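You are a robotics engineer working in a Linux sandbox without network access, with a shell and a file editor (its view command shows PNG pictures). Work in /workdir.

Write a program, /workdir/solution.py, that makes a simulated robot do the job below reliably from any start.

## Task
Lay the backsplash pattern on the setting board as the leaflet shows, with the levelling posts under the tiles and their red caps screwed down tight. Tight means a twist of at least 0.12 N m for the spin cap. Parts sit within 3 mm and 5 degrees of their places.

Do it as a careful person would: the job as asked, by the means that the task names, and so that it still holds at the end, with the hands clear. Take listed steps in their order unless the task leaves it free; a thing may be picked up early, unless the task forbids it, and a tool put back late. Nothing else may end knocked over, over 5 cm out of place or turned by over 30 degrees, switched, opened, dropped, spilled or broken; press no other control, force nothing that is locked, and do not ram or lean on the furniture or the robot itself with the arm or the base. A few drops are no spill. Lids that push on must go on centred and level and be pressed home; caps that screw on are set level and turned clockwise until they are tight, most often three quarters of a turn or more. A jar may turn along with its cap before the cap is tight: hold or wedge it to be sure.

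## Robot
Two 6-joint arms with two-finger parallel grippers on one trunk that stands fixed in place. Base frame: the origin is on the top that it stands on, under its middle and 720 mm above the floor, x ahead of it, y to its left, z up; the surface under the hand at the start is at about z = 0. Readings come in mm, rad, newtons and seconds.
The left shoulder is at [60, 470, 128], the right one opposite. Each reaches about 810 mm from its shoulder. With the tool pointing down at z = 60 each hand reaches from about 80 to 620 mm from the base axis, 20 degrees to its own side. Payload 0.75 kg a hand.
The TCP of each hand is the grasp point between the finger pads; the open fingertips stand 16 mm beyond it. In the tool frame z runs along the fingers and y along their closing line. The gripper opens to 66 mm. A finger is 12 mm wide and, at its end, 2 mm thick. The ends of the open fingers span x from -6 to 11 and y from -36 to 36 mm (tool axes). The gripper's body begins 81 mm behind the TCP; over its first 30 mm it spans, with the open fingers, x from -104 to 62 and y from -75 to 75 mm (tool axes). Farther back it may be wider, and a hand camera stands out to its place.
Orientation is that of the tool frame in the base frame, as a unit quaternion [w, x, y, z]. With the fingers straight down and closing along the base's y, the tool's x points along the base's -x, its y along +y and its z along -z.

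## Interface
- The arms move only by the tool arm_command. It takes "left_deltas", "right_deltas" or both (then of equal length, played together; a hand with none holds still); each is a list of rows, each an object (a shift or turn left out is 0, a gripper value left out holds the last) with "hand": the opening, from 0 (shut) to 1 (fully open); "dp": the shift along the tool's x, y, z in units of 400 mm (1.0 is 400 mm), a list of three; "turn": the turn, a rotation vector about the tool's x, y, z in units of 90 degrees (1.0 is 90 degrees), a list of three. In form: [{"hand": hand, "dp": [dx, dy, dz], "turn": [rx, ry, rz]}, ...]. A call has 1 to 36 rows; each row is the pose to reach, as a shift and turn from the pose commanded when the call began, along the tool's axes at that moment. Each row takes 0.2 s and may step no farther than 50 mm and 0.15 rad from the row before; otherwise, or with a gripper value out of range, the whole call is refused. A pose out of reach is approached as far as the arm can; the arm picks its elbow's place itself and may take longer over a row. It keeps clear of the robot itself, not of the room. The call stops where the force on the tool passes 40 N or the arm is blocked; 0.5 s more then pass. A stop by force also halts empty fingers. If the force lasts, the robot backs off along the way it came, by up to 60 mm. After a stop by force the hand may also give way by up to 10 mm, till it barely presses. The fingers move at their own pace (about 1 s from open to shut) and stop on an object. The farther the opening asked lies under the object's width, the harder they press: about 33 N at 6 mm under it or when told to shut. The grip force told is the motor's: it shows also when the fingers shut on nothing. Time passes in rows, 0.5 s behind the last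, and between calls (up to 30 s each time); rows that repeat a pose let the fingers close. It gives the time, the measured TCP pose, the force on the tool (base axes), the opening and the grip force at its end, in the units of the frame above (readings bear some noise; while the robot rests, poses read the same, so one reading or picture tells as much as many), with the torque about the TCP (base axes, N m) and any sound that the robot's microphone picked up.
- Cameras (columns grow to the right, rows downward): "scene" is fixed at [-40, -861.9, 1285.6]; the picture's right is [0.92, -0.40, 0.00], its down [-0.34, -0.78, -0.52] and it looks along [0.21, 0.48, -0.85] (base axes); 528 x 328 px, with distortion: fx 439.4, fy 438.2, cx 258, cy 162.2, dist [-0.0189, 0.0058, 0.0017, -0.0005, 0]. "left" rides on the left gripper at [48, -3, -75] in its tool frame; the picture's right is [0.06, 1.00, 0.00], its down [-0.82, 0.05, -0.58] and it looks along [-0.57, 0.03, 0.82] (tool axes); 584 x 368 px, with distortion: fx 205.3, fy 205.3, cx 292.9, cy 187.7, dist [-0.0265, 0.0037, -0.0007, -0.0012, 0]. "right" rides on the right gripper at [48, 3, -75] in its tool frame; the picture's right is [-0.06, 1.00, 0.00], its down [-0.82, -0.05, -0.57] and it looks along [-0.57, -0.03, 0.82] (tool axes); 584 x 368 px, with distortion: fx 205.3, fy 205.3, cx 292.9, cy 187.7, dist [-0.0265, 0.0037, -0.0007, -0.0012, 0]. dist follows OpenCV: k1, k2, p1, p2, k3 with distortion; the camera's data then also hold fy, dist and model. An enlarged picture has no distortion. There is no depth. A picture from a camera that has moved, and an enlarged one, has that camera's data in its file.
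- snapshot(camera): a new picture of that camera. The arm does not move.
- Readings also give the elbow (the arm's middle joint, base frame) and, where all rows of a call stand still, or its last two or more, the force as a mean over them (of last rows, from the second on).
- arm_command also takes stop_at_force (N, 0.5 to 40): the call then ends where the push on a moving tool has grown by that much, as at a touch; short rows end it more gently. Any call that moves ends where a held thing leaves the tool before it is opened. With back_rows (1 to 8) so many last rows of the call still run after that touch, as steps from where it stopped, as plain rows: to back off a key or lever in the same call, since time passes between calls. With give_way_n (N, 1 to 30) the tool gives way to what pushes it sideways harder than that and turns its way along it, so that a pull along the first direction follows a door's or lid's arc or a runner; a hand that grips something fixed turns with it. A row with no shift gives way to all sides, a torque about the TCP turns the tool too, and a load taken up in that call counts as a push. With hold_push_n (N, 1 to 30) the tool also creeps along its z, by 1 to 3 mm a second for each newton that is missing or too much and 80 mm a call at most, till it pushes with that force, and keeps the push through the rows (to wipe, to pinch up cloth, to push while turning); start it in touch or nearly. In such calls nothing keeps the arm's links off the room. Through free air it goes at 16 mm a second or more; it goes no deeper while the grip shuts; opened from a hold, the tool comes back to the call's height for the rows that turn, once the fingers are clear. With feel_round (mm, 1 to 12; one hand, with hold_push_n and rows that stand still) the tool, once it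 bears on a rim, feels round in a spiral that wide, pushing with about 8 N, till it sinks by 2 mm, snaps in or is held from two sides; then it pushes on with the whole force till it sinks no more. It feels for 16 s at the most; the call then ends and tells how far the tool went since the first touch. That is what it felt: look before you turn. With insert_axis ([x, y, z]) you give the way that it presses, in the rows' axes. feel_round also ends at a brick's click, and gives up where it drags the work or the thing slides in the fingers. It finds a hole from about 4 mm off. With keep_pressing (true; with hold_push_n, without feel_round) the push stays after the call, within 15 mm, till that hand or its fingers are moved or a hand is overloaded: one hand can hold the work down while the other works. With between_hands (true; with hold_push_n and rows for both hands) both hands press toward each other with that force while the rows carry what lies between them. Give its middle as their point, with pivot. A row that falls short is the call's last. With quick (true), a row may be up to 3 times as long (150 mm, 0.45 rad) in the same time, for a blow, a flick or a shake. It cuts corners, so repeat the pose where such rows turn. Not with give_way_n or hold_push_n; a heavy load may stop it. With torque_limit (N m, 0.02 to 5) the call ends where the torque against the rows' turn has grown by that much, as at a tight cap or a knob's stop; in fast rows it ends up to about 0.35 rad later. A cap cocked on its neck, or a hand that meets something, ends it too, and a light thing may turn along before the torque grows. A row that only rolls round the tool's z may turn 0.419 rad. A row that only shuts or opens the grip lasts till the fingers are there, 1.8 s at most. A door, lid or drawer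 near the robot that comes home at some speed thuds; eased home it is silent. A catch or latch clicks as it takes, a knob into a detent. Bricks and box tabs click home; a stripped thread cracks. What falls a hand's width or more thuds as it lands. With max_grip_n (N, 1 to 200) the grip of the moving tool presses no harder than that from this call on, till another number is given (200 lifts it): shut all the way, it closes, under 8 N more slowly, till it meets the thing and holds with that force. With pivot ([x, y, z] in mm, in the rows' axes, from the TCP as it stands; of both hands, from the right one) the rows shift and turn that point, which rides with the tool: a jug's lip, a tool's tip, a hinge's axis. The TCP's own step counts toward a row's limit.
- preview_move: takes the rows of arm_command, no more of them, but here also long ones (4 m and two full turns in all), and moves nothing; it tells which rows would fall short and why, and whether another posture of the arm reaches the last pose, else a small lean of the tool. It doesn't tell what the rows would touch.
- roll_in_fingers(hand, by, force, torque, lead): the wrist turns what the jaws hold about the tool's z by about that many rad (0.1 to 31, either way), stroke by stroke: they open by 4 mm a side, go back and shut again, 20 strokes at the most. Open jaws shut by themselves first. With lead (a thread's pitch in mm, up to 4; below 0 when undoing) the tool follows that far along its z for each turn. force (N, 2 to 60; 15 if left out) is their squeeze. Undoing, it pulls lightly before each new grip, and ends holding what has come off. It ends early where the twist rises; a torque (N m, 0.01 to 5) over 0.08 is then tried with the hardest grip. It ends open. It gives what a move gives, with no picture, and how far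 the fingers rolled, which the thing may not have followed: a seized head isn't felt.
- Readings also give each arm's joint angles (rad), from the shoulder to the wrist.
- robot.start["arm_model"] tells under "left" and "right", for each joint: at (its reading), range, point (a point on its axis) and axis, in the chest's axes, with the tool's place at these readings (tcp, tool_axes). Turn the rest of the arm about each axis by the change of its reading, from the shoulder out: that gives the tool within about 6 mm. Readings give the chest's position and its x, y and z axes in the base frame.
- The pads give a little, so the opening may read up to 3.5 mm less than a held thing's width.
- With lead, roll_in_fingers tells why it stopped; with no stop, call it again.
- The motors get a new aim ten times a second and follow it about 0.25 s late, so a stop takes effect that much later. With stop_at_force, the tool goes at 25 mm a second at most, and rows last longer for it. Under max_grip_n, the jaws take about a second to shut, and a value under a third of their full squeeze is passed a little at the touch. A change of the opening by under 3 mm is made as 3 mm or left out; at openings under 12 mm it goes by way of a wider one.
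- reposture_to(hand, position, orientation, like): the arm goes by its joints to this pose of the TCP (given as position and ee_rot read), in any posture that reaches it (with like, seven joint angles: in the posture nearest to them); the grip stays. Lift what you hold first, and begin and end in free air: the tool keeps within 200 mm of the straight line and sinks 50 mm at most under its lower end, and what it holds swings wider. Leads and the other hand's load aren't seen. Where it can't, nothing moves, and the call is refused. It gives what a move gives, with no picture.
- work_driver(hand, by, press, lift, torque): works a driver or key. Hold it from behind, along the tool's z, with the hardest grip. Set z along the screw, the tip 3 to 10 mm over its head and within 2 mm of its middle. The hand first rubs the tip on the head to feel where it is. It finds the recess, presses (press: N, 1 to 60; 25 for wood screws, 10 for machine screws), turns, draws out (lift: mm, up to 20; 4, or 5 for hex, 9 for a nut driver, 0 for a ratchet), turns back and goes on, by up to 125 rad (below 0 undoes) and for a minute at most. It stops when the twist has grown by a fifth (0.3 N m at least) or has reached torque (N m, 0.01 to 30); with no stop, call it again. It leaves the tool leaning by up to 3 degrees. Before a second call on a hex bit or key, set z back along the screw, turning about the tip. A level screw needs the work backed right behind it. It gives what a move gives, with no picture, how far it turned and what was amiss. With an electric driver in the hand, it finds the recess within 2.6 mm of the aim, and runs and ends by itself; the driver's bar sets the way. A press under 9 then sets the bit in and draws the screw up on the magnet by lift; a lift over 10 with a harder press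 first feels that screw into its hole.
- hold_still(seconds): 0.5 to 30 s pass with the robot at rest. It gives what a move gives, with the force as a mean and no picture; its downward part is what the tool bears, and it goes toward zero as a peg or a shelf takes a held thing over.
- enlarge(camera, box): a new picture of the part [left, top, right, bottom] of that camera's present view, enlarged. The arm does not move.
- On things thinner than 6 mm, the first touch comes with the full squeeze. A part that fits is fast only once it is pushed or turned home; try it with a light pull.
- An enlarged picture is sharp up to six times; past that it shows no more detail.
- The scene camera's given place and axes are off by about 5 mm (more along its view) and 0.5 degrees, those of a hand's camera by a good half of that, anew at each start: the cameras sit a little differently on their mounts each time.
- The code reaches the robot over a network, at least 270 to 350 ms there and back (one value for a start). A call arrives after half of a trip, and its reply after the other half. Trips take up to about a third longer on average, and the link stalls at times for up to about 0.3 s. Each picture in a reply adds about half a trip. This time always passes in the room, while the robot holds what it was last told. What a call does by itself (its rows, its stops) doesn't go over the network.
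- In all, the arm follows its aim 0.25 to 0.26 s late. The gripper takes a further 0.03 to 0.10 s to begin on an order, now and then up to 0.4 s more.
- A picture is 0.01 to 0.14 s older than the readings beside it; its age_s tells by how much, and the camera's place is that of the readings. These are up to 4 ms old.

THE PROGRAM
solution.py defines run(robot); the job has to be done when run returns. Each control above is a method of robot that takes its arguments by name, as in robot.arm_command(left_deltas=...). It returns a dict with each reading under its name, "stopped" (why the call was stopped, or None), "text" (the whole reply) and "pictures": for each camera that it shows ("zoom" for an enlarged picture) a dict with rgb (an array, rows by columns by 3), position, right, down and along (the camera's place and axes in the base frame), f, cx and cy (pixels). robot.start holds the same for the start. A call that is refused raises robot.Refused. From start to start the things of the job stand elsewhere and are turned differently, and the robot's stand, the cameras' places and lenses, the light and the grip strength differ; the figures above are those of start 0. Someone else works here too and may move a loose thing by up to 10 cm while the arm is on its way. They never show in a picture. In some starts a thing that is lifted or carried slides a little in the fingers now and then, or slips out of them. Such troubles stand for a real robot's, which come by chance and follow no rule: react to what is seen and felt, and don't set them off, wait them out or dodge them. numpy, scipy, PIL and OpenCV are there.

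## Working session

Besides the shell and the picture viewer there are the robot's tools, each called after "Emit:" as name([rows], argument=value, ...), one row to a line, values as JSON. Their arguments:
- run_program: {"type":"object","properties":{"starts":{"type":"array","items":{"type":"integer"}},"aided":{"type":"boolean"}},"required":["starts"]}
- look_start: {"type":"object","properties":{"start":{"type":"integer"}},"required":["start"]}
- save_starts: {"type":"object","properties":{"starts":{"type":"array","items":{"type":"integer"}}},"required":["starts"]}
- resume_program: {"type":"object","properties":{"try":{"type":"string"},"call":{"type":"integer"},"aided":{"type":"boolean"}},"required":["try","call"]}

Start 0 reads:
time_s: 0.0
left_position: [328.5, 127.9, 264.0]
left_ee_rot: [-0.005, 0.003, 1.0, 0.006]
left_contact_force: [0.8, -0.3, -0.1]
left_wrist_torque: [0.04, 0.01, -0.01]
left_opening: 66.0
left_gripper_force: 0.1
left_joint angles: [0.904, 0.3, 0.0, 1.045, 0.002, 1.812, 0.899]
left_elbow: [150.1, 355.9, 397.0]
right_position: [329.1, -126.2, 216.4]
right_ee_rot: [-0.004, -0.002, 1.0, -0.006]
right_contact_force: [-0.5, 0.4, -0.1]
right_wrist_torque: [-0.06, 0.01, 0.03]
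right_opening: 66.0
right_gripper_force: 0.0
right_joint angles: [0.906, 0.279, 0.0, 1.237, 0.0, 1.641, 0.902]
right_elbow: [146.1, -360.1, 400.0]
chest position: [-0.2, -0.0, 128.0]
chest axes: [[1.0, 0.0, 0.0], [0.0, 1.0, 0.0], [0.0, 0.0, 1.0]]
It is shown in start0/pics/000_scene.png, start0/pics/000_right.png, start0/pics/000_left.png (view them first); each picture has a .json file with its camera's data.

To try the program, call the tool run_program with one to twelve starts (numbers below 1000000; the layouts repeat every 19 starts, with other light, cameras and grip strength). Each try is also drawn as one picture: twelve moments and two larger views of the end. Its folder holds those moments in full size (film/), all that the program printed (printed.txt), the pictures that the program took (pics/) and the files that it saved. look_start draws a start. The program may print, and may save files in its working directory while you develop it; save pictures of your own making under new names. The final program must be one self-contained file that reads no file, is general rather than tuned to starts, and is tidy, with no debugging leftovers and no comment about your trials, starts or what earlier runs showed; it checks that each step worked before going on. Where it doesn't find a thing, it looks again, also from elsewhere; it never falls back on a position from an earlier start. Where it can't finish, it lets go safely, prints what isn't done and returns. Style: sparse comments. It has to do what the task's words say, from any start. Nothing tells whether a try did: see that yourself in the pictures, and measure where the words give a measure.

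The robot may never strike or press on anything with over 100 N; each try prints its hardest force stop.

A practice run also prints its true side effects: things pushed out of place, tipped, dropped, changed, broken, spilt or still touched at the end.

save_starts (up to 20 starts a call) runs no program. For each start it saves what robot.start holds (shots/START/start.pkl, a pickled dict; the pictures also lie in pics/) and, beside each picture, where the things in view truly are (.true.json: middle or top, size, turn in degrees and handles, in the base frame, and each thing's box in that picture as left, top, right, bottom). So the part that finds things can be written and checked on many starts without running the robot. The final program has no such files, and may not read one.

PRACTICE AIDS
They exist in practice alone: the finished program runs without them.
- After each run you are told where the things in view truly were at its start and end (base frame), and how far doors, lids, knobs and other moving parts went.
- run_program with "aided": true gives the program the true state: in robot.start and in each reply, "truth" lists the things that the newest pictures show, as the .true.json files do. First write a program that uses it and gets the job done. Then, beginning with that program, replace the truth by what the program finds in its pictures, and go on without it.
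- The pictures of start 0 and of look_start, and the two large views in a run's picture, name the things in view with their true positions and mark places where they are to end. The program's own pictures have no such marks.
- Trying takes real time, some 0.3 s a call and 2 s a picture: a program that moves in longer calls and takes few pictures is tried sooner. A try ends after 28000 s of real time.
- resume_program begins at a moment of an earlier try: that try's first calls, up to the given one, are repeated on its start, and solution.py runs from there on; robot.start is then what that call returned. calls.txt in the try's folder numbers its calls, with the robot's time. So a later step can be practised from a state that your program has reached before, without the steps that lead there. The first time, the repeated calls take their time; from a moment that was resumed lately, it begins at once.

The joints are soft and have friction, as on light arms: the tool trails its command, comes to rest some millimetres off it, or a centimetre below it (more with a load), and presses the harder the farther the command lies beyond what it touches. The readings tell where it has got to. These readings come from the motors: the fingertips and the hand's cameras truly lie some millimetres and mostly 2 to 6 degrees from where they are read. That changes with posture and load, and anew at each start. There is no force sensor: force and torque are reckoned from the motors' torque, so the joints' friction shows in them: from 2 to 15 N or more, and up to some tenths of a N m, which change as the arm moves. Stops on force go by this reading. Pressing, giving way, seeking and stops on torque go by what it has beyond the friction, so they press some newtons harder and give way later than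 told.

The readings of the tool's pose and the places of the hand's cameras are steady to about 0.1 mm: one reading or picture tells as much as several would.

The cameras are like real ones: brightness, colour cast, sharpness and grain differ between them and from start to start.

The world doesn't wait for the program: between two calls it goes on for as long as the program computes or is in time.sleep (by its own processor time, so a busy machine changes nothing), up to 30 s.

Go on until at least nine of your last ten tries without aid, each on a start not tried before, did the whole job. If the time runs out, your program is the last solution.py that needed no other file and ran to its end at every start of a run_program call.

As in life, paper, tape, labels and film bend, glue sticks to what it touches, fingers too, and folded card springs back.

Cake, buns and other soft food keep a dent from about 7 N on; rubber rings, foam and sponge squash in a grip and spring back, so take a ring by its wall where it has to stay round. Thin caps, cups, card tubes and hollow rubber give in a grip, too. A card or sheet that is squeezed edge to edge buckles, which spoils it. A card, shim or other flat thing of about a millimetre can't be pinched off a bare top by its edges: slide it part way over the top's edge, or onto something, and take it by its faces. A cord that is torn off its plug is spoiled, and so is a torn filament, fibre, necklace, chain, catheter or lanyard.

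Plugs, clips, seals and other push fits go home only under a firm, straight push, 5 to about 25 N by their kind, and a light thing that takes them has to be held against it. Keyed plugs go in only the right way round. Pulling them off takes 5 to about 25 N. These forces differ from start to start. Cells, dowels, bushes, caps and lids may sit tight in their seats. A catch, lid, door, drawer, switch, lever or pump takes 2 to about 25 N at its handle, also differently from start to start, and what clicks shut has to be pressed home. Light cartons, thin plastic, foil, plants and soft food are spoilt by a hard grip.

```bash
cd /workdir; ls -laR . | head -60; cat start0/pics/*.json; nproc; free -g; python3 -c "import cv2, scipy, numpy; print(cv2.__version__, scipy.__version__, numpy.__version__)"; python3 --version; pip list 2>/dev/null
```

```text
.:
total 16
drwxr-xr-x  4 agent agent 4096 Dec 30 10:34 .
drwxr-xr-x 22 root  root  4096 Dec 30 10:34 ..
drwxr-xr-x  2 agent agent 4096 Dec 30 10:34 pics
drwxr-xr-x  3 agent agent 4096 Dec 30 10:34 start0

./pics:
total 8
drwxr-xr-x 2 agent agent 4096 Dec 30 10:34 .
drwxr-xr-x 4 agent agent 4096 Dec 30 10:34 ..

./start0:
total 12
drwxr-xr-x 3 agent agent 4096 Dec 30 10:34 .
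drwxr-xr-x 4 agent agent 4096 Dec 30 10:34 ..
drwxr-xr-x 2 agent agent 4096 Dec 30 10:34 pics

./start0/pics:
total 920
drwxr-xr-x 2 agent agent   4096 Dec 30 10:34 .
drwxr-xr-x 3 agent agent   4096 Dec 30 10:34 ..
-rw-r--r-- 1 agent agent    274 Jan  1  1970 000_left.json
-rw-r--r-- 1 agent agent 296635 Jan  1  1970 000_left.png
-rw-r--r-- 1 agent agent    277 Jan  1  1970 000_right.json
-rw-r--r-- 1 agent agent 349567 Jan  1  1970 000_right.png
-rw-r--r-- 1 agent agent    275 Jan  1  1970 000_scene.json
-rw-r--r-- 1 agent agent 269125 Jan  1  1970 000_scene.png
{"position": [282.2, 124.9, 339.2], "right": [-0.0556, 0.9984, 0.0126], "down": [0.8224, 0.0387, 0.5676], "along": [0.5662, 0.042, -0.8232], "f": 205.3, "cx": 292.9, "cy": 187.7, "fy": 205.3, "dist": [-0.0265, 0.0037, -0.0007, -0.0012, 0], "model": "radial", "age_s": 0.098}{"position": [280.8, -122.8, 291.8], "right": [0.0565, 0.9983, -0.0125], "down": [0.8222, -0.0395, 0.5678], "along": [0.5664, -0.0423, -0.823], "f": 205.3, "cx": 292.9, "cy": 187.7, "fy": 205.3, "dist": [-0.0265, 0.0037, -0.0007, -0.0012, 0], "model": "radial", "age_s": 0.109}{"position": [-40.0, -861.9, 1285.6], "right": [0.9163, -0.4004, 0.0], "down": [-0.3419, -0.7825, -0.5203], "along": [0.2083, 0.4768, -0.854], "f": 439.4, "cx": 258.0, "cy": 162.2, "fy": 438.2, "dist": [-0.0189, 0.0058, 0.0017, -0.0005, 0], "model": "radial", "age_s": 0.088}2
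               total        used        free      shared  buff/cache   available
Mem:               3           0           3           0           0           3
Swap:              0           0           0
4.12.0 1.16.1 2.3.5
Python 3.13.15
```

View /workdir/start0/pics/000_scene.png

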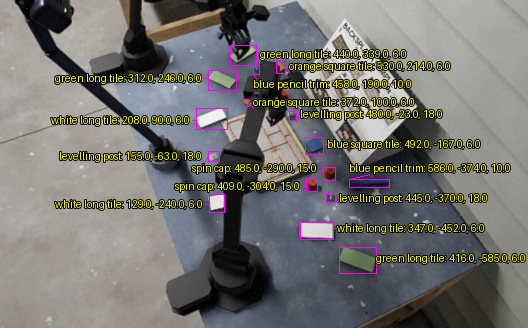

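View /workdir/start0/pics/000_right.png

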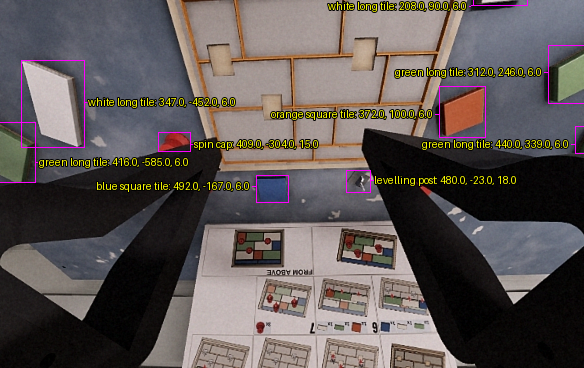

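View /workdir/start0/pics/000_left.png

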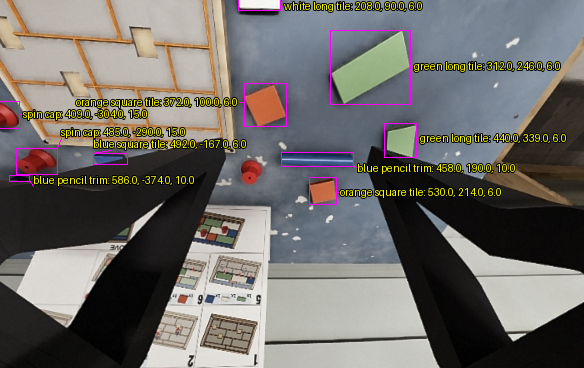

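Emit:
save_starts(starts=[0,1,2,3,4,5,6,7,8,9,10,11,12,13,14,15,16,17,18])

```text
shots/0: start.pkl, pics/000_scene.true.json, pics/000_right.true.json, pics/000_left.true.json
shots/1: start.pkl, pics/000_scene.true.json, pics/000_right.true.json, pics/000_left.true.json
shots/2: start.pkl, pics/000_scene.true.json, pics/000_right.true.json, pics/000_left.true.json
shots/3: start.pkl, pics/000_scene.true.json, pics/000_right.true.json, pics/000_left.true.json
shots/4: start.pkl, pics/000_scene.true.json, pics/000_right.true.json, pics/000_left.true.json
shots/5: start.pkl, pics/000_scene.true.json, pics/000_right.true.json, pics/000_left.true.json
shots/6: start.pkl, pics/000_scene.true.json, pics/000_right.true.json, pics/000_left.true.json
shots/7: start.pkl, pics/000_scene.true.json, pics/000_right.true.json, pics/000_left.true.json
shots/8: start.pkl, pics/000_scene.true.json, pics/000_right.true.json, pics/000_left.true.json
shots/9: start.pkl, pics/000_scene.true.json, pics/000_right.true.json, pics/000_left.true.json
shots/10: start.pkl, pics/000_scene.true.json, pics/000_right.true.json, pics/000_left.true.json
shots/11: start.pkl, pics/000_scene.true.json, pics/000_right.true.json, pics/000_left.true.json
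shots/12: start.pkl, pics/000_scene.true.json, pics/000_right.true.json, pics/000_left.true.json
shots/13: start.pkl, pics/000_scene.true.json, pics/000_right.true.json, pics/000_left.true.json
shots/14: start.pkl, pics/000_scene.true.json, pics/000_right.true.json, pics/000_left.true.json
shots/15: start.pkl, pics/000_scene.true.json, pics/000_right.true.json, pics/000_left.true.json
shots/16: start.pkl, pics/000_scene.true.json, pics/000_right.true.json, pics/000_left.true.json
shots/17: start.pkl, pics/000_scene.true.json, pics/000_right.true.json, pics/000_left.true.json
shots/18: start.pkl, pics/000_scene.true.json, pics/000_right.true.json, pics/000_left.true.json
```

```bash
cd /workdir; ls -R shots/0; python3 -c "
import pickle,json
d=pickle.load(open('shots/0/start.pkl','rb'))
def show(d,ind=0):
    for k,v in d.items():
        if isinstance(v,dict):
            print(' '*ind+k+':'); show(v,ind+2)
        elif hasattr(v,'shape') and v.size>20: print(' '*ind+k,v.shape,v.dtype)
        else: print(' '*ind+k,repr(v))
show(d)
"; cat shots/0/pics/000_scene.true.json
```

```text
shots/0:
pics
start.pkl

shots/0/pics:
000_left.json
000_left.png
000_left.true.json
000_right.json
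000_right.png
000_right.true.json
000_scene.json
000_scene.png
000_scene.true.json
stopped None
text 'time_s: 0.0\nleft_position: [328.5, 127.9, 264.0]\nleft_ee_rot: [-0.005, 0.003, 1.0, 0.006]\nleft_contact_force: [0.8, -0.3, -0.1]\nleft_wrist_torque: [0.04, 0.01, -0.01]\nleft_opening: 66.0\nleft_gripper_force: 0.1\nleft_joint angles: [0.904, 0.3, 0.0, 1.045, 0.002, 1.812, 0.899]\nleft_elbow: [150.1, 355.9, 397.0]\nright_position: [329.1, -126.2, 216.4]\nright_ee_rot: [-0.004, -0.002, 1.0, -0.006]\nright_contact_force: [-0.5, 0.4, -0.1]\nright_wrist_torque: [-0.06, 0.01, 0.03]\nright_opening: 66.0\nright_gripper_force: 0.0\nright_joint angles: [0.906, 0.279, 0.0, 1.237, 0.0, 1.641, 0.902]\nright_elbow: [146.1, -360.1, 400.0]\nchest position: [-0.2, -0.0, 128.0]\nchest axes: [[1.0, 0.0, 0.0], [0.0, 1.0, 0.0], [0.0, 0.0, 1.0]]'
time_s 0.0
left_position [328.5, 127.9, 264.0]
left_ee_rot [-0.005, 0.003, 1.0, 0.006]
left_contact_force [0.8, -0.3, -0.1]
left_wrist_torque [0.04, 0.01, -0.01]
left_opening 66.0
left_gripper_force 0.1
left_joint angles [0.904, 0.3, 0.0, 1.045, 0.002, 1.812, 0.899]
left_elbow [150.1, 355.9, 397.0]
right_position [329.1, -126.2, 216.4]
right_ee_rot [-0.004, -0.002, 1.0, -0.006]
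right_contact_force [-0.5, 0.4, -0.1]
right_wrist_torque [-0.06, 0.01, 0.03]
right_opening 66.0
right_gripper_force 0.0
right_joint angles [0.906, 0.279, 0.0, 1.237, 0.0, 1.641, 0.902]
right_elbow [146.1, -360.1, 400.0]
chest position [-0.2, -0.0, 128.0]
chest axes [[1.0, 0.0, 0.0], [0.0, 1.0, 0.0], [0.0, 0.0, 1.0]]
pictures:
  scene:
    position array([ -40. , -861.9, 1285.6])
    right array([ 0.9163, -0.4004,  0.    ])
    down array([-0.3419, -0.7825, -0.5203])
    along array([ 0.2083,  0.4768, -0.854 ])
    f 439.4
    cx 258.0
    cy 162.2
    fy 438.2
    dist array([-0.0189,  0.0058,  0.0017, -0.0005,  0.    ])
    model 'radial'
    age_s 0.088
    rgb (328, 528, 3) uint8
  right:
    position array([ 280.8, -122.8,  291.8])
    right array([ 0.0565,  0.9983, -0.0125])
    down array([ 0.8222, -0.0395,  0.5678])
    along array([ 0.5664, -0.0423, -0.823 ])
    f 205.3
    cx 292.9
    cy 187.7
    fy 205.3
    dist array([-0.0265,  0.0037, -0.0007, -0.0012,  0.    ])
    model 'radial'
    age_s 0.109
    rgb (368, 584, 3) uint8
  left:
    position array([282.2, 124.9, 339.2])
    right array([-0.0556,  0.9984,  0.0126])
    down array([0.8224, 0.0387, 0.5676])
    along array([ 0.5662,  0.042 , -0.8232])
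    f 205.3
    cx 292.9
    cy 187.7
    fy 205.3
    dist array([-0.0265,  0.0037, -0.0007, -0.0012,  0.    ])
    model 'radial'
    age_s 0.098
    rgb (368, 584, 3) uint8
arm_model:
  left:
    at [0.9046, 0.3002, 0.0, 1.04598, 0.00087, 1.81148, 0.89954]
    range [[-3.05433, 3.05433], [-1.81514, 1.22173], [0.0, 0.0], [0.03491, 3.10669], [-3.05433, 3.05433], [-1.8326, 2.19911], [-3.05433, 3.05433]]
    point [[60.0, 470.0, -48.0], [60.0, 470.0, 0.0], [60.0, 470.0, 0.0], [150.0, 355.5, 269.0], [270.5, 202.2, 313.6], [330.7, 125.6, 335.9], [329.6, 126.9, 231.1]]
    axis [[0.0, 0.0, -1.0], [0.7862, 0.618, 0.0], [0.0, 0.0, 0.0], [0.7862, 0.618, 0.0], [-0.6024, 0.7664, -0.2228], [0.7863, 0.6178, -0.0009], [0.0106, -0.0121, 0.9999]]
    slides [False, False, False, False, False, False, False]
    tcp [328.7, 128.0, 136.1]
    tool_axes [[-0.9999, 0.0044, 0.0099], [0.0046, 0.9999, 0.012], [-0.0098, 0.0121, -0.9999]]
  right:
    at [0.90652, 0.27943, 0.0, 1.23744, 0.00052, 1.64026, 0.90268]
    range [[-3.05433, 3.05433], [-1.81514, 1.22173], [0.0, 0.0], [0.03491, 3.10669], [-3.05433, 3.05433], [-1.8326, 2.19911], [-3.05433, 3.05433]]
    point [[60.0, -470.0, -48.0], [60.0, -470.0, 0.0], [60.0, -470.0, 0.0], [146.3, -359.8, 272.0], [269.4, -202.5, 282.7], [331.0, -123.9, 288.1], [330.0, -125.2, 183.4]]
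    axis [[0.0, 0.0, 1.0], [-0.7873, 0.6165, 0.0], [0.0, 0.0, 0.0], [-0.7873, 0.6165, 0.0], [0.6156, 0.7862, 0.0539], [-0.7873, 0.6165, 0.0005], [-0.01, -0.012, -0.9999]]
    slides [False, False, False, False, False, False, False]
    tcp [329.1, -126.3, 88.4]
    tool_axes [[-1.0, -0.0029, 0.0092], [-0.003, 0.9999, -0.0119], [-0.0092, -0.012, -0.9999]]
{"time_s": 0.0, "things": [{"name": "white long tile", "centre": [208.0, 90.0, 6.0], "size": [101.0, 48.0, 12.0], "yaw": 3.0, "tilt": 0, "foot_top_z": [0.0, 12.0], "box": [196, 108, 227, 129]}, {"name": "green long tile", "centre": [416.0, -585.0, 6.0], "size": [101.0, 48.0, 12.0], "yaw": -46.0, "tilt": 0, "foot_top_z": [0.0, 12.0], "box": [339, 247, 376, 273]}, {"name": "orange square tile", "centre": [372.0, 100.0, 6.0], "size": [48.0, 48.0, 12.0], "yaw": 24.0, "tilt": 0, "foot_top_z": [0.0, 12.0], "box": [243, 99, 249, 106]}, {"name": "blue square tile", "centre": [492.0, -167.0, 6.0], "size": [48.0, 48.0, 12.0], "yaw": -179.0, "tilt": 0, "foot_top_z": [0.0, 12.0], "box": [305, 137, 323, 154]}, {"name": "white long tile", "centre": [129.0, -240.0, 6.0], "size": [101.0, 48.0, 12.0], "yaw": 169.0, "tilt": 0, "foot_top_z": [0.0, 12.0], "box": [209, 194, 224, 212]}, {"name": "green long tile", "centre": [312.0, 246.0, 6.0], "size": [101.0, 48.0, 12.0], "yaw": 124.0, "tilt": 0, "foot_top_z": [0.0, 12.0], "box": [208, 70, 236, 90]}, {"name": "green long tile", "centre": [440.0, 339.0, 6.0], "size": [101.0, 48.0, 12.0], "yaw": -163.0, "tilt": 0, "foot_top_z": [0.0, 12.0], "box": [230, 45, 256, 65]}, {"name": "orange square tile", "centre": [530.0, 214.0, 6.0], "size": [48.0, 48.0, 12.0], "yaw": 108.0, "tilt": 0, "foot_top_z": [0.0, 12.0], "box": [276, 61, 285, 73]}, {"name": "white long tile", "centre": [347.0, -452.0, 6.0],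 "size": [101.0, 48.0, 12.0], "yaw": -27.0, "tilt": 0, "foot_top_z": [0.0, 12.0], "box": [300, 222, 333, 239]}, {"name": "blue pencil trim", "centre": [458.0, 190.0, 10.0], "size": [128.0, 18.0, 20.0], "yaw": -89.0, "tilt": 0, "foot_top_z": [0.0, 20.0], "box": [253, 65, 259, 74]}, {"name": "blue pencil trim", "centre": [586.0, -374.0, 10.0], "size": [128.0, 18.0, 20.0], "yaw": -21.0, "tilt": 0, "foot_top_z": [0.0, 20.0], "box": [349, 179, 389, 187]}, {"name": "levelling post", "centre": [155.0, -63.0, 18.0], "size": [24.0, 30.0, 36.0], "yaw": 93.0, "tilt": 0, "foot_top_z": [0.0, 37.0], "box": [208, 151, 219, 161]}, {"name": "levelling post", "centre": [480.0, -23.0, 18.0], "size": [24.0, 30.0, 36.0], "yaw": -26.0, "tilt": 0, "foot_top_z": [0.0, 37.0], "box": [289, 111, 296, 120]}, {"name": "levelling post", "centre": [445.0, -370.0, 18.0], "size": [24.0, 30.0, 36.0], "yaw": -120.0, "tilt": 0, "foot_top_z": [0.0, 37.0], "box": [326, 193, 335, 202]}, {"name": "spin cap", "centre": [409.0, -304.0, 15.0], "size": [38.0, 38.0, 30.0], "yaw": 54.0, "tilt": 0, "foot_top_z": [0.0, 30.0], "box": [306, 178, 317, 191]}, {"name": "spin cap", "centre": [485.0, -290.0, 15.0], "size": [38.0, 38.0, 30.0], "yaw": -26.0, "tilt": 0, "foot_top_z": [0.0, 30.0], "box": [323, 167, 335, 180]}]}
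```

```bash
cd /workdir; python3 -c "
import json,glob
for s in range(19):
    things={}
    for c in ['scene','left','right']:
        for t in json.load(open(f'shots/{s}/pics/000_{c}.true.json'))['things']:
            things[(t['name'],tuple(t['centre']))]=t
    print('start',s,len(things))
    for k in sorted(things):
        t=things[k]
        extra={a:b for a,b in t.items() if a not in ('name','centre','size','yaw','tilt','foot_top_z','box')}
        if s<4: print('  ',t['name'],t['centre'],t['size'],t['yaw'],t['foot_top_z'],extra)
    import collections
    print('   ',dict(collections.Counter(k[0] for k in things)))
"
python3 -c "
from PIL import Image
import numpy as np
for name,rng in (('a',range(0,9)),('b',range(9,19))):
    ims=[Image.open(f'/workdir/shots/{s}/pics/000_scene.png').convert('RGB') for s in rng]
    W=max(i.size[0] for i in ims);H=max(i.size[1] for i in ims)
    print([i.size for i in ims])
    n=len(ims); o=Image.new('RGB',(W*3,H*((n+2)//3)))
    for k,i in enumerate(ims): o.paste(i,((k%3)*W,(k//3)*H))
    o.save(f'/tmp/sc_{name}.png')
"
```

```text
start 0 16
   blue pencil trim [458.0, 190.0, 10.0] [128.0, 18.0, 20.0] -89.0 [0.0, 20.0] {}
   blue pencil trim [586.0, -374.0, 10.0] [128.0, 18.0, 20.0] -21.0 [0.0, 20.0] {}
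   blue square tile [492.0, -167.0, 6.0] [48.0, 48.0, 12.0] -179.0 [0.0, 12.0] {}
   green long tile [312.0, 246.0, 6.0] [101.0, 48.0, 12.0] 124.0 [0.0, 12.0] {}
   green long tile [416.0, -585.0, 6.0] [101.0, 48.0, 12.0] -46.0 [0.0, 12.0] {}
   green long tile [440.0, 339.0, 6.0] [101.0, 48.0, 12.0] -163.0 [0.0, 12.0] {}
   levelling post [155.0, -63.0, 18.0] [24.0, 30.0, 36.0] 93.0 [0.0, 37.0] {}
   levelling post [445.0, -370.0, 18.0] [24.0, 30.0, 36.0] -120.0 [0.0, 37.0] {}
   levelling post [480.0, -23.0, 18.0] [24.0, 30.0, 36.0] -26.0 [0.0, 37.0] {}
   orange square tile [372.0, 100.0, 6.0] [48.0, 48.0, 12.0] 24.0 [0.0, 12.0] {}
   orange square tile [530.0, 214.0, 6.0] [48.0, 48.0, 12.0] 108.0 [0.0, 12.0] {}
   spin cap [409.0, -304.0, 15.0] [38.0, 38.0, 30.0] 54.0 [0.0, 30.0] {}
   spin cap [485.0, -290.0, 15.0] [38.0, 38.0, 30.0] -26.0 [0.0, 30.0] {}
   white long tile [129.0, -240.0, 6.0] [101.0, 48.0, 12.0] 169.0 [0.0, 12.0] {}
   white long tile [208.0, 90.0, 6.0] [101.0, 48.0, 12.0] 3.0 [0.0, 12.0] {}
   white long tile [347.0, -452.0, 6.0] [101.0, 48.0, 12.0] -27.0 [0.0, 12.0] {}
    {'white long tile': 3, 'green long tile': 3, 'orange square tile': 2, 'blue square tile': 1, 'blue pencil trim': 2, 'levelling post': 3, 'spin cap': 2}
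start 1 16
   blue pencil trim [412.0, -360.0, 10.0] [128.0, 18.0, 20.0] 1.0 [0.0, 20.0] {}
   blue pencil trim [427.0, 503.0, 10.0] [128.0, 18.0, 20.0] -139.0 [0.0, 20.0] {}
   blue square tile [548.0, -297.0, 6.0] [48.0, 48.0, 12.0] 46.0 [0.0, 12.0] {}
   green long tile [128.0, -134.0, 6.0] [101.0, 48.0, 12.0] 22.0 [0.0, 12.0] {}
   green long tile [137.0, 233.0, 6.0] [101.0, 48.0, 12.0] -46.0 [0.0, 12.0] {}
   green long tile [376.0, 334.0, 6.0] [101.0, 48.0, 12.0] -104.0 [0.0, 12.0] {}
   levelling post [518.0, -222.0, 18.0] [24.0, 30.0, 36.0] 115.0 [0.0, 37.0] {}
   levelling post [525.0, 63.0, 18.0] [24.0, 30.0, 36.0] -127.0 [0.0, 37.0] {}
   levelling post [569.0, 315.0, 18.0] [24.0, 30.0, 36.0] 116.0 [0.0, 37.0] {}
   orange square tile [407.0, 214.0, 6.0] [48.0, 48.0, 12.0] 117.0 [0.0, 12.0] {}
   orange square tile [459.0, 347.0, 6.0] [48.0, 48.0, 12.0] 120.0 [0.0, 12.0] {}
   spin cap [399.0, -426.0, 15.0] [38.0, 38.0, 30.0] 177.0 [0.0, 30.0] {}
   spin cap [414.0, -250.0, 15.0] [38.0, 38.0, 30.0] 123.0 [0.0, 30.0] {}
   white long tile [156.0, -15.0, 6.0] [101.0, 48.0, 12.0] -162.0 [0.0, 12.0] {}
   white long tile [198.0, -285.0, 6.0] [101.0, 48.0, 12.0] 4.0 [0.0, 12.0] {}
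   white long tile [327.0, -239.0, 6.0] [101.0, 48.0, 12.0] -105.0 [0.0, 12.0] {}
    {'white long tile': 3, 'green long tile': 3, 'orange square tile': 2, 'blue square tile': 1, 'blue pencil trim': 2, 'levelling post': 3, 'spin cap': 2}
start 2 16
   blue pencil trim [316.0, -379.0, 10.0] [128.0, 18.0, 20.0] -74.0 [0.0, 20.0] {}
   blue pencil trim [506.0, 153.0, 10.0] [128.0, 18.0, 20.0] -88.0 [0.0, 20.0] {}
   blue square tile [188.0, -175.0, 6.0] [48.0, 48.0, 12.0] 20.0 [0.0, 12.0] {}
   green long tile [166.0, 1.0, 6.0] [101.0, 48.0, 12.0] -143.0 [0.0, 12.0] {}
   green long tile [187.0, -350.0, 6.0] [101.0, 48.0, 12.0] 159.0 [0.0, 12.0] {}
   green long tile [272.0, 375.0, 6.0] [101.0, 48.0, 12.0] -107.0 [0.0, 12.0] {}
   levelling post [440.0, 244.0, 18.0] [24.0, 30.0, 36.0] 113.0 [0.0, 37.0] {}
   levelling post [486.0, -90.0, 18.0] [24.0, 30.0, 36.0] 43.0 [0.0, 37.0] {}
   levelling post [562.0, 228.0, 18.0] [24.0, 30.0, 36.0] -103.0 [0.0, 37.0] {}
   orange square tile [246.0, 139.0, 6.0] [48.0, 48.0, 12.0] -101.0 [0.0, 12.0] {}
   orange square tile [430.0, 326.0, 6.0] [48.0, 48.0, 12.0] -80.0 [0.0, 12.0] {}
   spin cap [119.0, -208.0, 15.0] [38.0, 38.0, 30.0] -90.0 [0.0, 30.0] {}
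   spin cap [270.0, -605.0, 15.0] [38.0, 38.0, 30.0] -137.0 [0.0, 30.0] {}
   white long tile [103.0, 330.0, 6.0] [101.0, 48.0, 12.0] 18.0 [0.0, 12.0] {}
   white long tile [282.0, -497.0, 6.0] [101.0, 48.0, 12.0] 14.0 [0.0, 12.0] {}
   white long tile [523.0, -425.0, 6.0] [101.0, 48.0, 12.0] -113.0 [0.0, 12.0] {}
    {'white long tile': 3, 'green long tile': 3, 'orange square tile': 2, 'blue square tile': 1, 'blue pencil trim': 2, 'levelling post': 3, 'spin cap': 2}
start 3 16
   blue pencil trim [472.0, 141.0, 10.0] [128.0, 18.0, 20.0] -156.0 [0.0, 20.0] {}
   blue pencil trim [594.0, -336.0, 10.0] [128.0, 18.0, 20.0] -179.0 [0.0, 20.0] {}
   blue square tile [411.0, -228.0, 6.0] [48.0, 48.0, 12.0] -10.0 [0.0, 12.0] {}
   green long tile [134.0, 28.0, 6.0] [101.0, 48.0, 12.0] 62.0 [0.0, 12.0] {}
   green long tile [175.0, -100.0, 6.0] [101.0, 48.0, 12.0] -113.0 [0.0, 12.0] {}
   green long tile [222.0, 301.0, 6.0] [101.0, 48.0, 12.0] -122.0 [0.0, 12.0] {}
   levelling post [285.0, -405.0, 18.0] [24.0, 30.0, 36.0] 22.0 [0.0, 37.0] {}
   levelling post [438.0, 258.0, 18.0] [24.0, 30.0, 36.0] 36.0 [0.0, 37.0] {}
   levelling post [465.0, 203.0, 18.0] [24.0, 30.0, 36.0] -91.0 [0.0, 37.0] {}
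   orange square tile [328.0, 455.0, 6.0] [48.0, 48.0, 12.0] -28.0 [0.0, 12.0] {}
   orange square tile [430.0, 401.0, 6.0] [48.0, 48.0, 12.0] 87.0 [0.0, 12.0] {}
   spin cap [375.0, -328.0, 15.0] [38.0, 38.0, 30.0] -118.0 [0.0, 30.0] {}
   spin cap [484.0, -382.0, 15.0] [38.0, 38.0, 30.0] 6.0 [0.0, 30.0] {}
   white long tile [279.0, -308.0, 6.0] [101.0, 48.0, 12.0] 107.0 [0.0, 12.0] {}
   white long tile [294.0, 159.0, 6.0] [101.0, 48.0, 12.0] -165.0 [0.0, 12.0] {}
   white long tile [406.0, -549.0, 6.0] [101.0, 48.0, 12.0] -37.0 [0.0, 12.0] {}
    {'white long tile': 3, 'green long tile': 3, 'orange square tile': 2, 'blue square tile': 1, 'blue pencil trim': 2, 'levelling post': 3, 'spin cap': 2}
start 4 16
    {'white long tile': 3, 'green long tile': 3, 'orange square tile': 2, 'blue square tile': 1, 'blue pencil trim': 2, 'levelling post': 2, 'spin cap': 3}
start 5 16
    {'white long tile': 3, 'green long tile': 3, 'orange square tile': 2, 'blue square tile': 1, 'blue pencil trim': 2, 'levelling post': 3, 'spin cap': 2}
start 6 16
    {'white long tile': 3, 'green long tile': 3, 'orange square tile': 2, 'blue square tile': 1, 'blue pencil trim': 2, 'levelling post': 3, 'spin cap': 2}
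start 7 16
    {'white long tile': 3, 'green long tile': 3, 'orange square tile': 2, 'blue square tile': 1, 'blue pencil trim': 2, 'levelling post': 3, 'spin cap': 2}
start 8 16
    {'white long tile': 3, 'green long tile': 3, 'orange square tile': 2, 'blue square tile': 1, 'blue pencil trim': 2, 'levelling post': 3, 'spin cap': 2}
start 9 16
    {'white long tile': 3, 'green long tile': 3, 'orange square tile': 2, 'blue square tile': 1, 'blue pencil trim': 2, 'levelling post': 3, 'spin cap': 2}
start 10 16
    {'white long tile': 3, 'green long tile': 3, 'orange square tile': 2, 'blue square tile': 1, 'blue pencil trim': 2, 'levelling post': 3, 'spin cap': 2}
start 11 16
    {'white long tile': 3, 'green long tile': 3, 'orange square tile': 2, 'blue square tile': 1, 'blue pencil trim': 2, 'levelling post': 3, 'spin cap': 2}
start 12 16
    {'white long tile': 3, 'green long tile': 3, 'orange square tile': 2, 'blue square tile': 1, 'blue pencil trim': 2, 'levelling post': 3, 'spin cap': 2}
start 13 16
    {'white long tile': 3, 'green long tile': 3, 'orange square tile': 2, 'blue square tile': 1, 'blue pencil trim': 2, 'levelling post': 3, 'spin cap': 2}
start 14 16
    {'white long tile': 3, 'green long tile': 3, 'orange square tile': 2, 'blue square tile': 1, 'blue pencil trim': 2, 'levelling post': 3, 'spin cap': 2}
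start 15 16
    {'white long tile': 3, 'green long tile': 3, 'orange square tile': 2, 'blue square tile': 1, 'blue pencil trim': 2, 'levelling post': 3, 'spin cap': 2}
start 16 16
    {'white long tile': 3, 'green long tile': 3, 'orange square tile': 2, 'blue square tile': 1, 'blue pencil trim': 2, 'levelling post': 3, 'spin cap': 2}
start 17 16
    {'white long tile': 3, 'green long tile': 3, 'orange square tile': 2, 'blue square tile': 1, 'blue pencil trim': 2, 'levelling post': 3, 'spin cap': 2}
start 18 16
    {'white long tile': 3, 'green long tile': 3, 'orange square tile': 2, 'blue square tile': 1, 'blue pencil trim': 2, 'levelling post': 3, 'spin cap': 2}
[(528, 328), (528, 328), (528, 328), (528, 328), (528, 328), (528, 328), (528, 328), (528, 328), (528, 328)]
[(528, 328), (528, 328), (528, 328), (528, 328), (528, 328), (528, 328), (528, 328), (528, 328), (528, 328), (528, 328)]
```

View /tmp/sc_a.png

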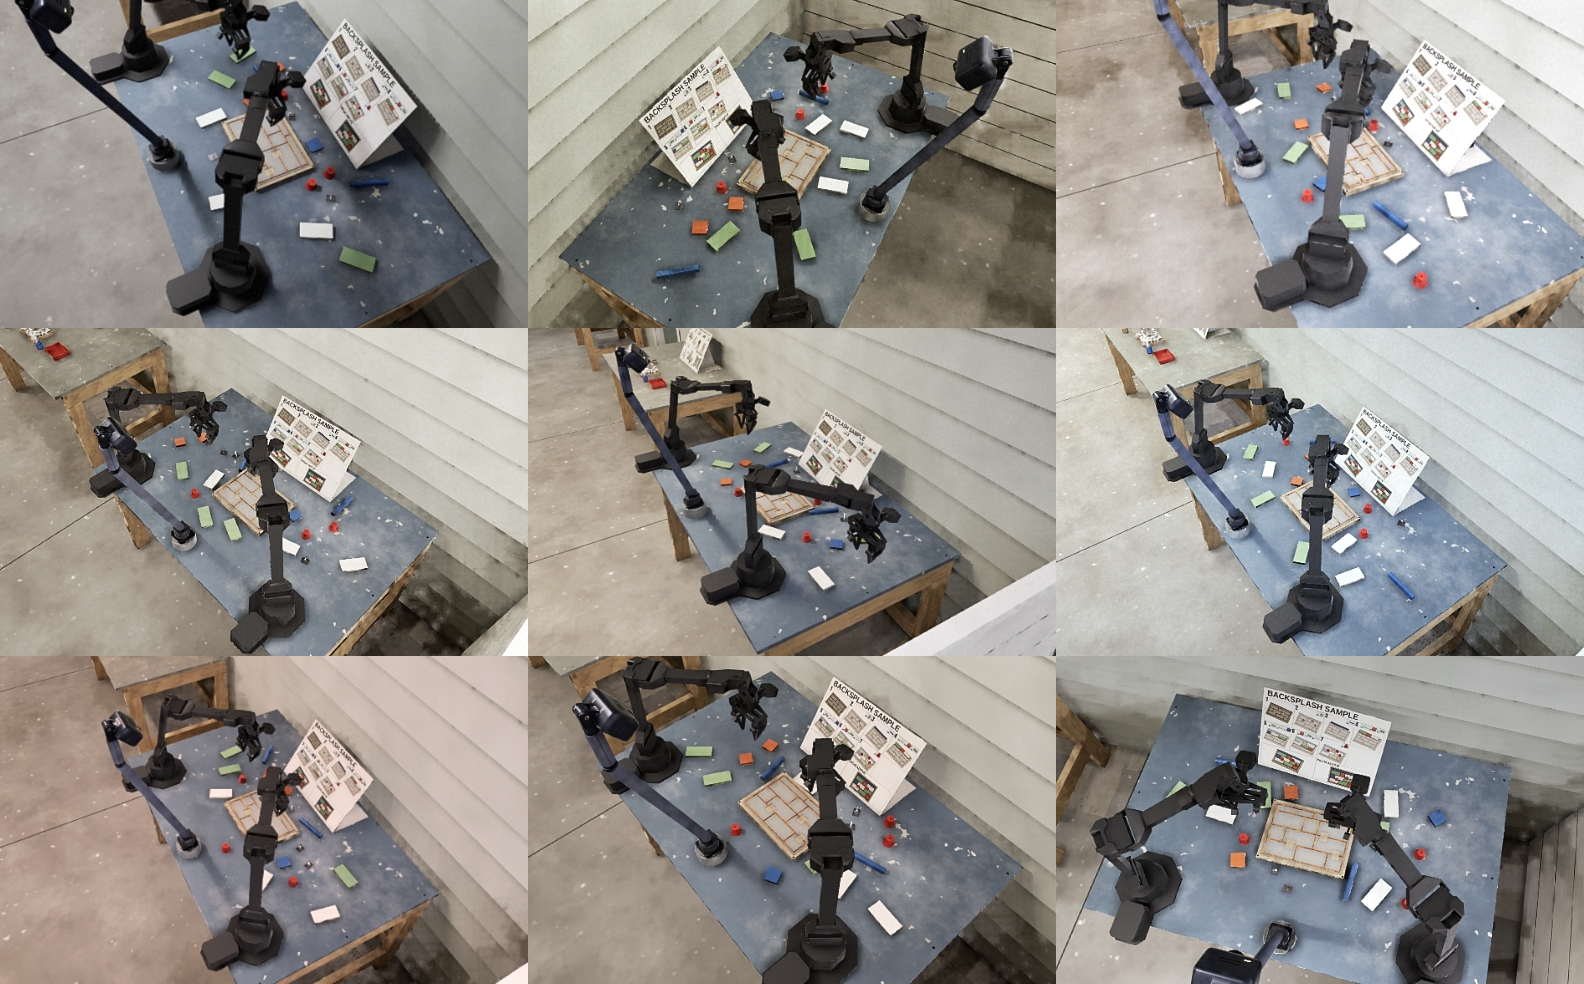

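View /tmp/sc_b.png

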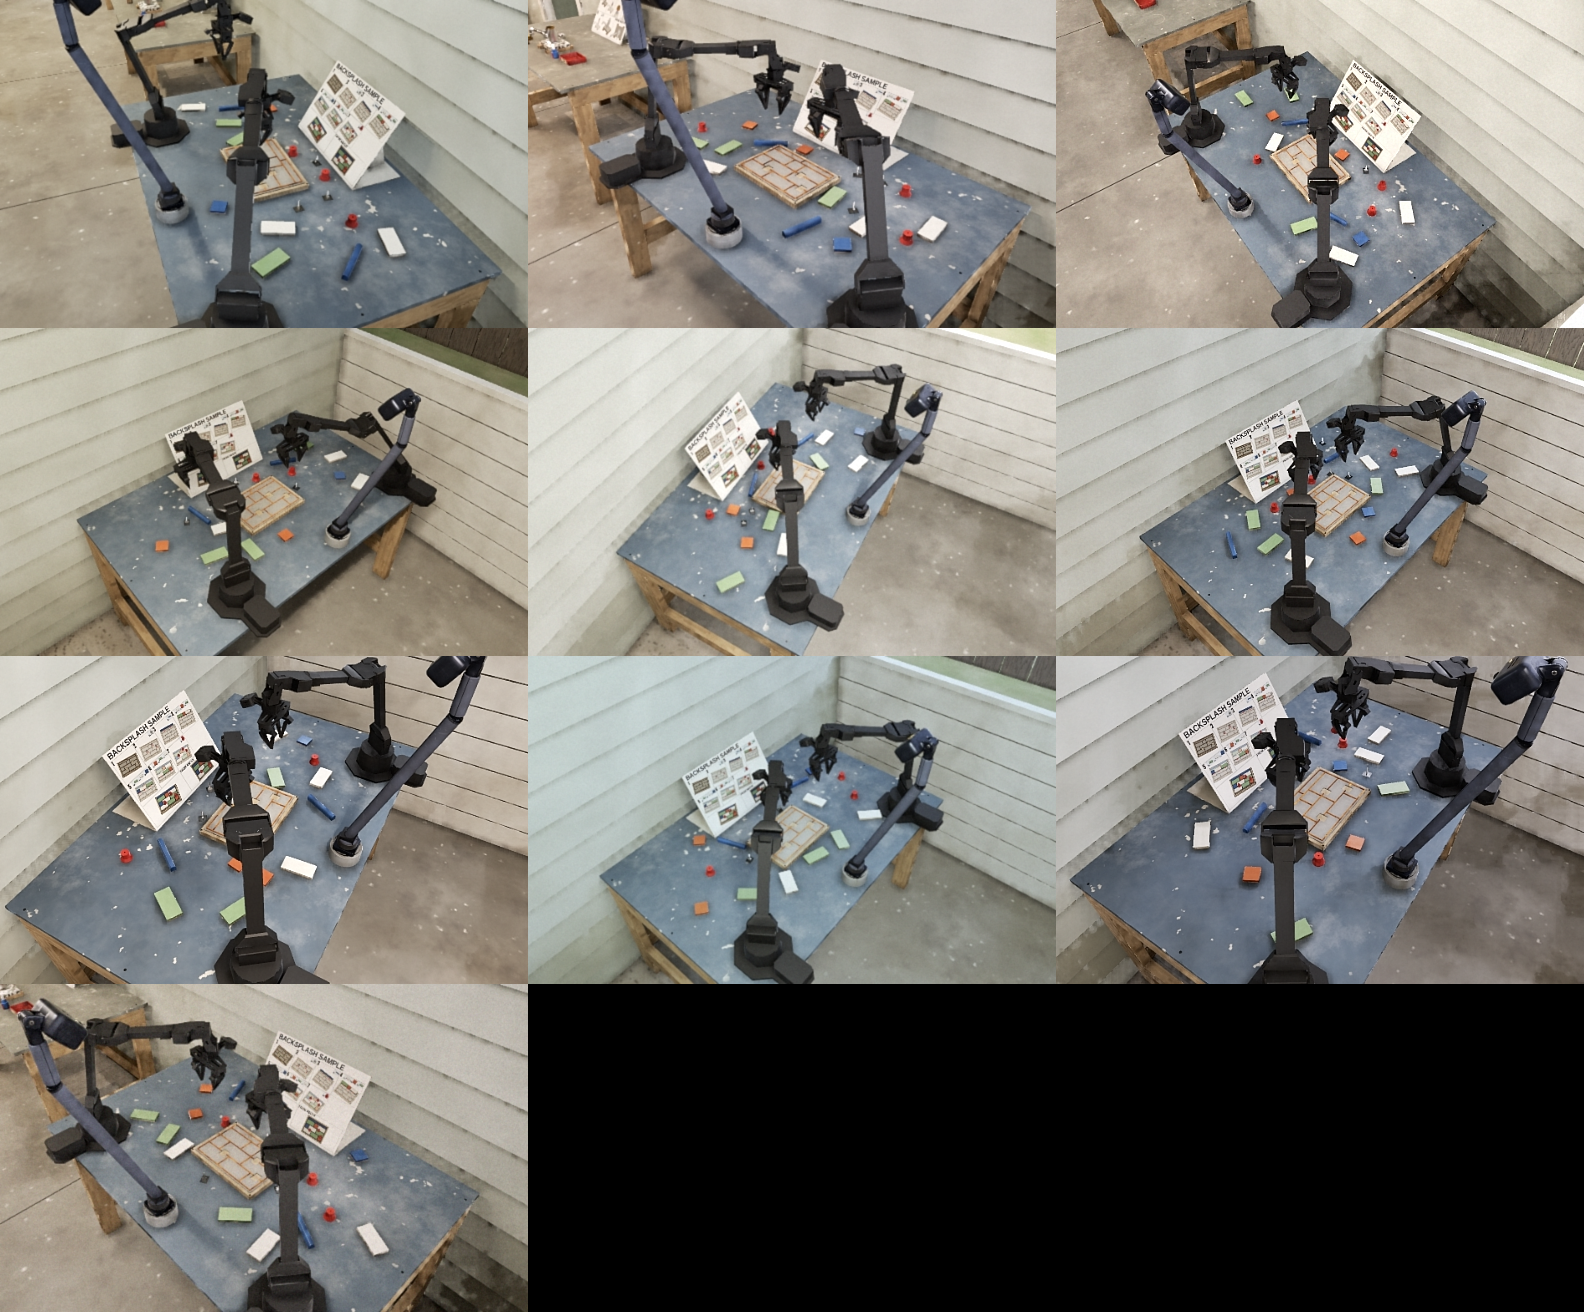

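```bash
cd /workdir; cat > solution.py <<'EOF'
import numpy as np, pickle
from scipy.spatial.transform import Rotation as Rot
from PIL import Image

def q2R(q): return Rot.from_quat([q[1],q[2],q[3],q[0]]).as_matrix()
def down(yaw=0,pitch=0):
    return Rot.from_euler('z',yaw,degrees=True).as_matrix()@Rot.from_euler('y',pitch,degrees=True).as_matrix()@np.diag([-1.,1,-1])
def run(robot):
    s=robot.start
    cmd={h:(np.array(s[h+'_position']),q2R(s[h+'_ee_rot'])) for h in ('left','right')}
    def move(h,p,R,**k):
        p0,R0=cmd[h]; p=np.array(p,float)
        dp=R0.T@(p-p0); rv=Rot.from_matrix(R0.T@R).as_rotvec()
        n=int(max(2,np.ceil(np.linalg.norm(dp)/30),np.ceil(np.linalg.norm(rv)/0.12)))
        rows=[{'dp':list(dp*(i+1)/n/400),'turn':list(rv*(i+1)/n/(np.pi/2))} for i in range(n)]
        r=robot.arm_command(**{h+'_deltas':rows},**k)
        cmd[h]=(p,R)
        print(h,p,'->',r['text'],list(r.keys()),list(r.get('pictures',{}).keys()))
        return r
    move('left',[300,400,250],down())
    move('right',[300,-400,250],down())
    robot.snapshot(camera='scene')
    r=robot.enlarge(camera='scene',box=[290,10,430,180])
    print({k:(v.shape if k=='rgb' else v) for k,v in r['pictures']['zoom'].items()})
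    move('right',[480,-140,200],down(0,-30))
    r=robot.snapshot(camera='right')
    print(r['text'])
    for box in ([100,0,484,240],[150,100,434,280],[150,200,434,368]):
        r=robot.enlarge(camera='right',box=box)
        print({k:(v.shape if k=='rgb' else v) for k,v in r['pictures']['zoom'].items()})
    move('right',[330,-100,120],down())
    r=robot.snapshot(camera='right')
    for box in ([100,0,484,240],[200,0,384,115]):
        r=robot.enlarge(camera='right',box=box)
EOF
```

```text
(no output)
```

Emit:
run_program(starts=[0], aided=true)

```text
start 0: the program ran to its end; ended at 15 s after 13 calls; force stops 0; side effects: none; picture: runs/002_start0/film.png
truly, at the start (base frame, mm): white long tile middle [208.0, 90.0, 6.0], turned 3.0 degrees; green long tile middle [416.0, -585.0, 6.0], turned -46.0 degrees; orange square tile middle [372.0, 100.0, 6.0], turned 24.0 degrees; blue square tile middle [492.0, -167.0, 6.0], turned -179.0 degrees; white long tile middle [129.0, -240.0, 6.0], turned 169.0 degrees; green long tile middle [312.0, 246.0, 6.0], turned 124.0 degrees; green long tile middle [440.0, 339.0, 6.0], turned -163.0 degrees; orange square tile middle [530.0, 214.0, 6.0], turned 108.0 degrees; white long tile middle [347.0, -452.0, 6.0], turned -27.0 degrees; blue pencil trim middle [458.0, 190.0, 10.0], turned -89.0 degrees; blue pencil trim middle [586.0, -374.0, 10.0], turned -21.0 degrees; levelling post middle [155.0, -63.0, 18.0], turned 93.0 degrees; levelling post middle [480.0, -23.0, 18.0], turned -26.0 degrees; levelling post middle [445.0, -370.0, 18.0], turned -120.0 degrees; spin cap middle [409.0, -304.0, 15.0], turned 54.0 degrees; spin cap middle [485.0, -290.0, 15.0], turned -26.0 degrees
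truly, at the end (base frame, mm): white long tile middle [208.0, 90.0, 6.0], turned 3.0 degrees; green long tile middle [416.0, -585.0, 6.0], turned -46.0 degrees; orange square tile middle [372.0, 100.0, 6.0], turned 24.0 degrees; blue square tile middle [492.0, -167.0, 6.0], turned -179.0 degrees; white long tile middle [129.0, -240.0, 6.0], turned 169.0 degrees; green long tile middle [312.0, 246.0, 6.0], turned 124.0 degrees; green long tile middle [440.0, 339.0, 6.0], turned -163.0 degrees; orange square tile middle [530.0, 214.0, 6.0], turned 108.0 degrees; white long tile middle [347.0, -452.0, 6.0], turned -27.0 degrees; blue pencil trim middle [458.0, 190.0, 10.0], turned -89.0 degrees; blue pencil trim middle [586.0, -374.0, 10.0], turned -21.0 degrees; levelling post middle [155.0, -63.0, 18.0], turned 93.0 degrees; levelling post middle [480.0, -23.0, 18.0], turned -26.0 degrees; levelling post middle [445.0, -370.0, 18.0], turned -120.0 degrees; spin cap middle [409.0, -304.0, 15.0], turned 54.0 degrees; spin cap middle [485.0, -290.0, 15.0], turned -26.0 degrees
0, 0.0, 0.0], [0.0, 1.0, 0.0], [0.0, 0.0, 1.0]] ['stopped', 'text', 'time_s', 'left_position', 'left_ee_rot', 'left_contact_force', 'left_wrist_torque', 'left_opening', 'left_gripper_force', 'left_joint angles', 'left_elbow', 'right_position', 'right_ee_rot', 'right_contact_force', 'right_wrist_torque', 'right_opening', 'right_gripper_force', 'right_joint angles', 'right_elbow', "right joints allow a turn about the tool's z of", 'chest position', 'chest axes', 'truth', 'pictures'] []
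taken
{'position': array([ 397.2, -138.9,  241.3]), 'right': array([0.0524, 0.9981, 0.0323]), 'down': array([ 0.4287, -0.0516,  0.9019]), 'along': array([ 0.902 , -0.0334, -0.4306]), 'f': 301.3, 'cx': 291.8, 'cy': 289.3, 'age_s': 0.101, 'rgb': (372, 584, 3)}
{'position': array([ 397.3, -138.9,  241.3]), 'right': array([0.0524, 0.9981, 0.0325]), 'down': array([ 0.4285, -0.0517,  0.902 ]), 'along': array([ 0.9021, -0.0333, -0.4304]), 'f': 414.7, 'cx': 292.9, 'cy': 181.0, 'age_s': 0.101, 'rgb': (372, 584, 3)}
{'position': array([ 397.4, -138.8,  241.4]), 'right': array([0.0523, 0.9981, 0.0326]), 'down': array([ 0.4283, -0.0519,  0.9021]), 'along': array([ 0.9022, -0.0333, -0.4302]), 'f': 409.5, 'cx': 292.5, 'cy': -12.1, 'age_s': 0.091, 'rgb': (372, 584, 3)}
right [ 330. -100.  120.] -> time_s: 13.6
left_position: [299.0, 400.4, 248.6]
left_ee_rot: [-0.003, 0.0, 1.0, -0.005]
left_contact_force: [4.5, -1.2, 1.8]
left_wrist_torque: [0.07, 0.05, 0.04]
left_opening: 66.0
left_gripper_force: 0.1
left_joint angles: [0.274, -0.36, 0.0, 1.869, 0.012, 1.635, 0.274]
left_elbow: [12.1, 484.1, 430.1]
right_position: [333.0, -98.1, 125.2]
right_ee_rot: [0.007, 0.0, 1.0, 0.007]
right_contact_force: [1.1, 1.7, 3.3]
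right_wrist_torque: [0.18, -0.28, 0.04]
right_opening: 66.0
right_gripper_force: 0.1
right_joint angles: [0.939, 0.37, 0.0, 1.407, -0.002, 1.346, 0.939]
right_elbow: [157.0, -338.0, 386.0]
right joints allow a turn about the tool's z of: [2.094, -4.014]
chest position: [-0.2, -0.0, 128.0]
chest axes: [[1.0, 0.0, 0.0], [0.0, 1.0, 0.0], [0.0, 0.0, 1.0]] ['stopped', 'text', 'time_s', 'left_position', 'left_ee_rot', 'left_contact_force', 'left_wrist_torque', 'left_opening', 'left_gripper_force', 'left_joint angles', 'left_elbow', 'right_position', 'right_ee_rot', 'right_contact_force', 'right_wrist_torque', 'right_opening', 'right_gripper_force', 'right_joint angles', 'right_elbow', "right joints allow a turn about the tool's z of", 'chest position', 'chest axes', 'truth', 'pictures'] []
```

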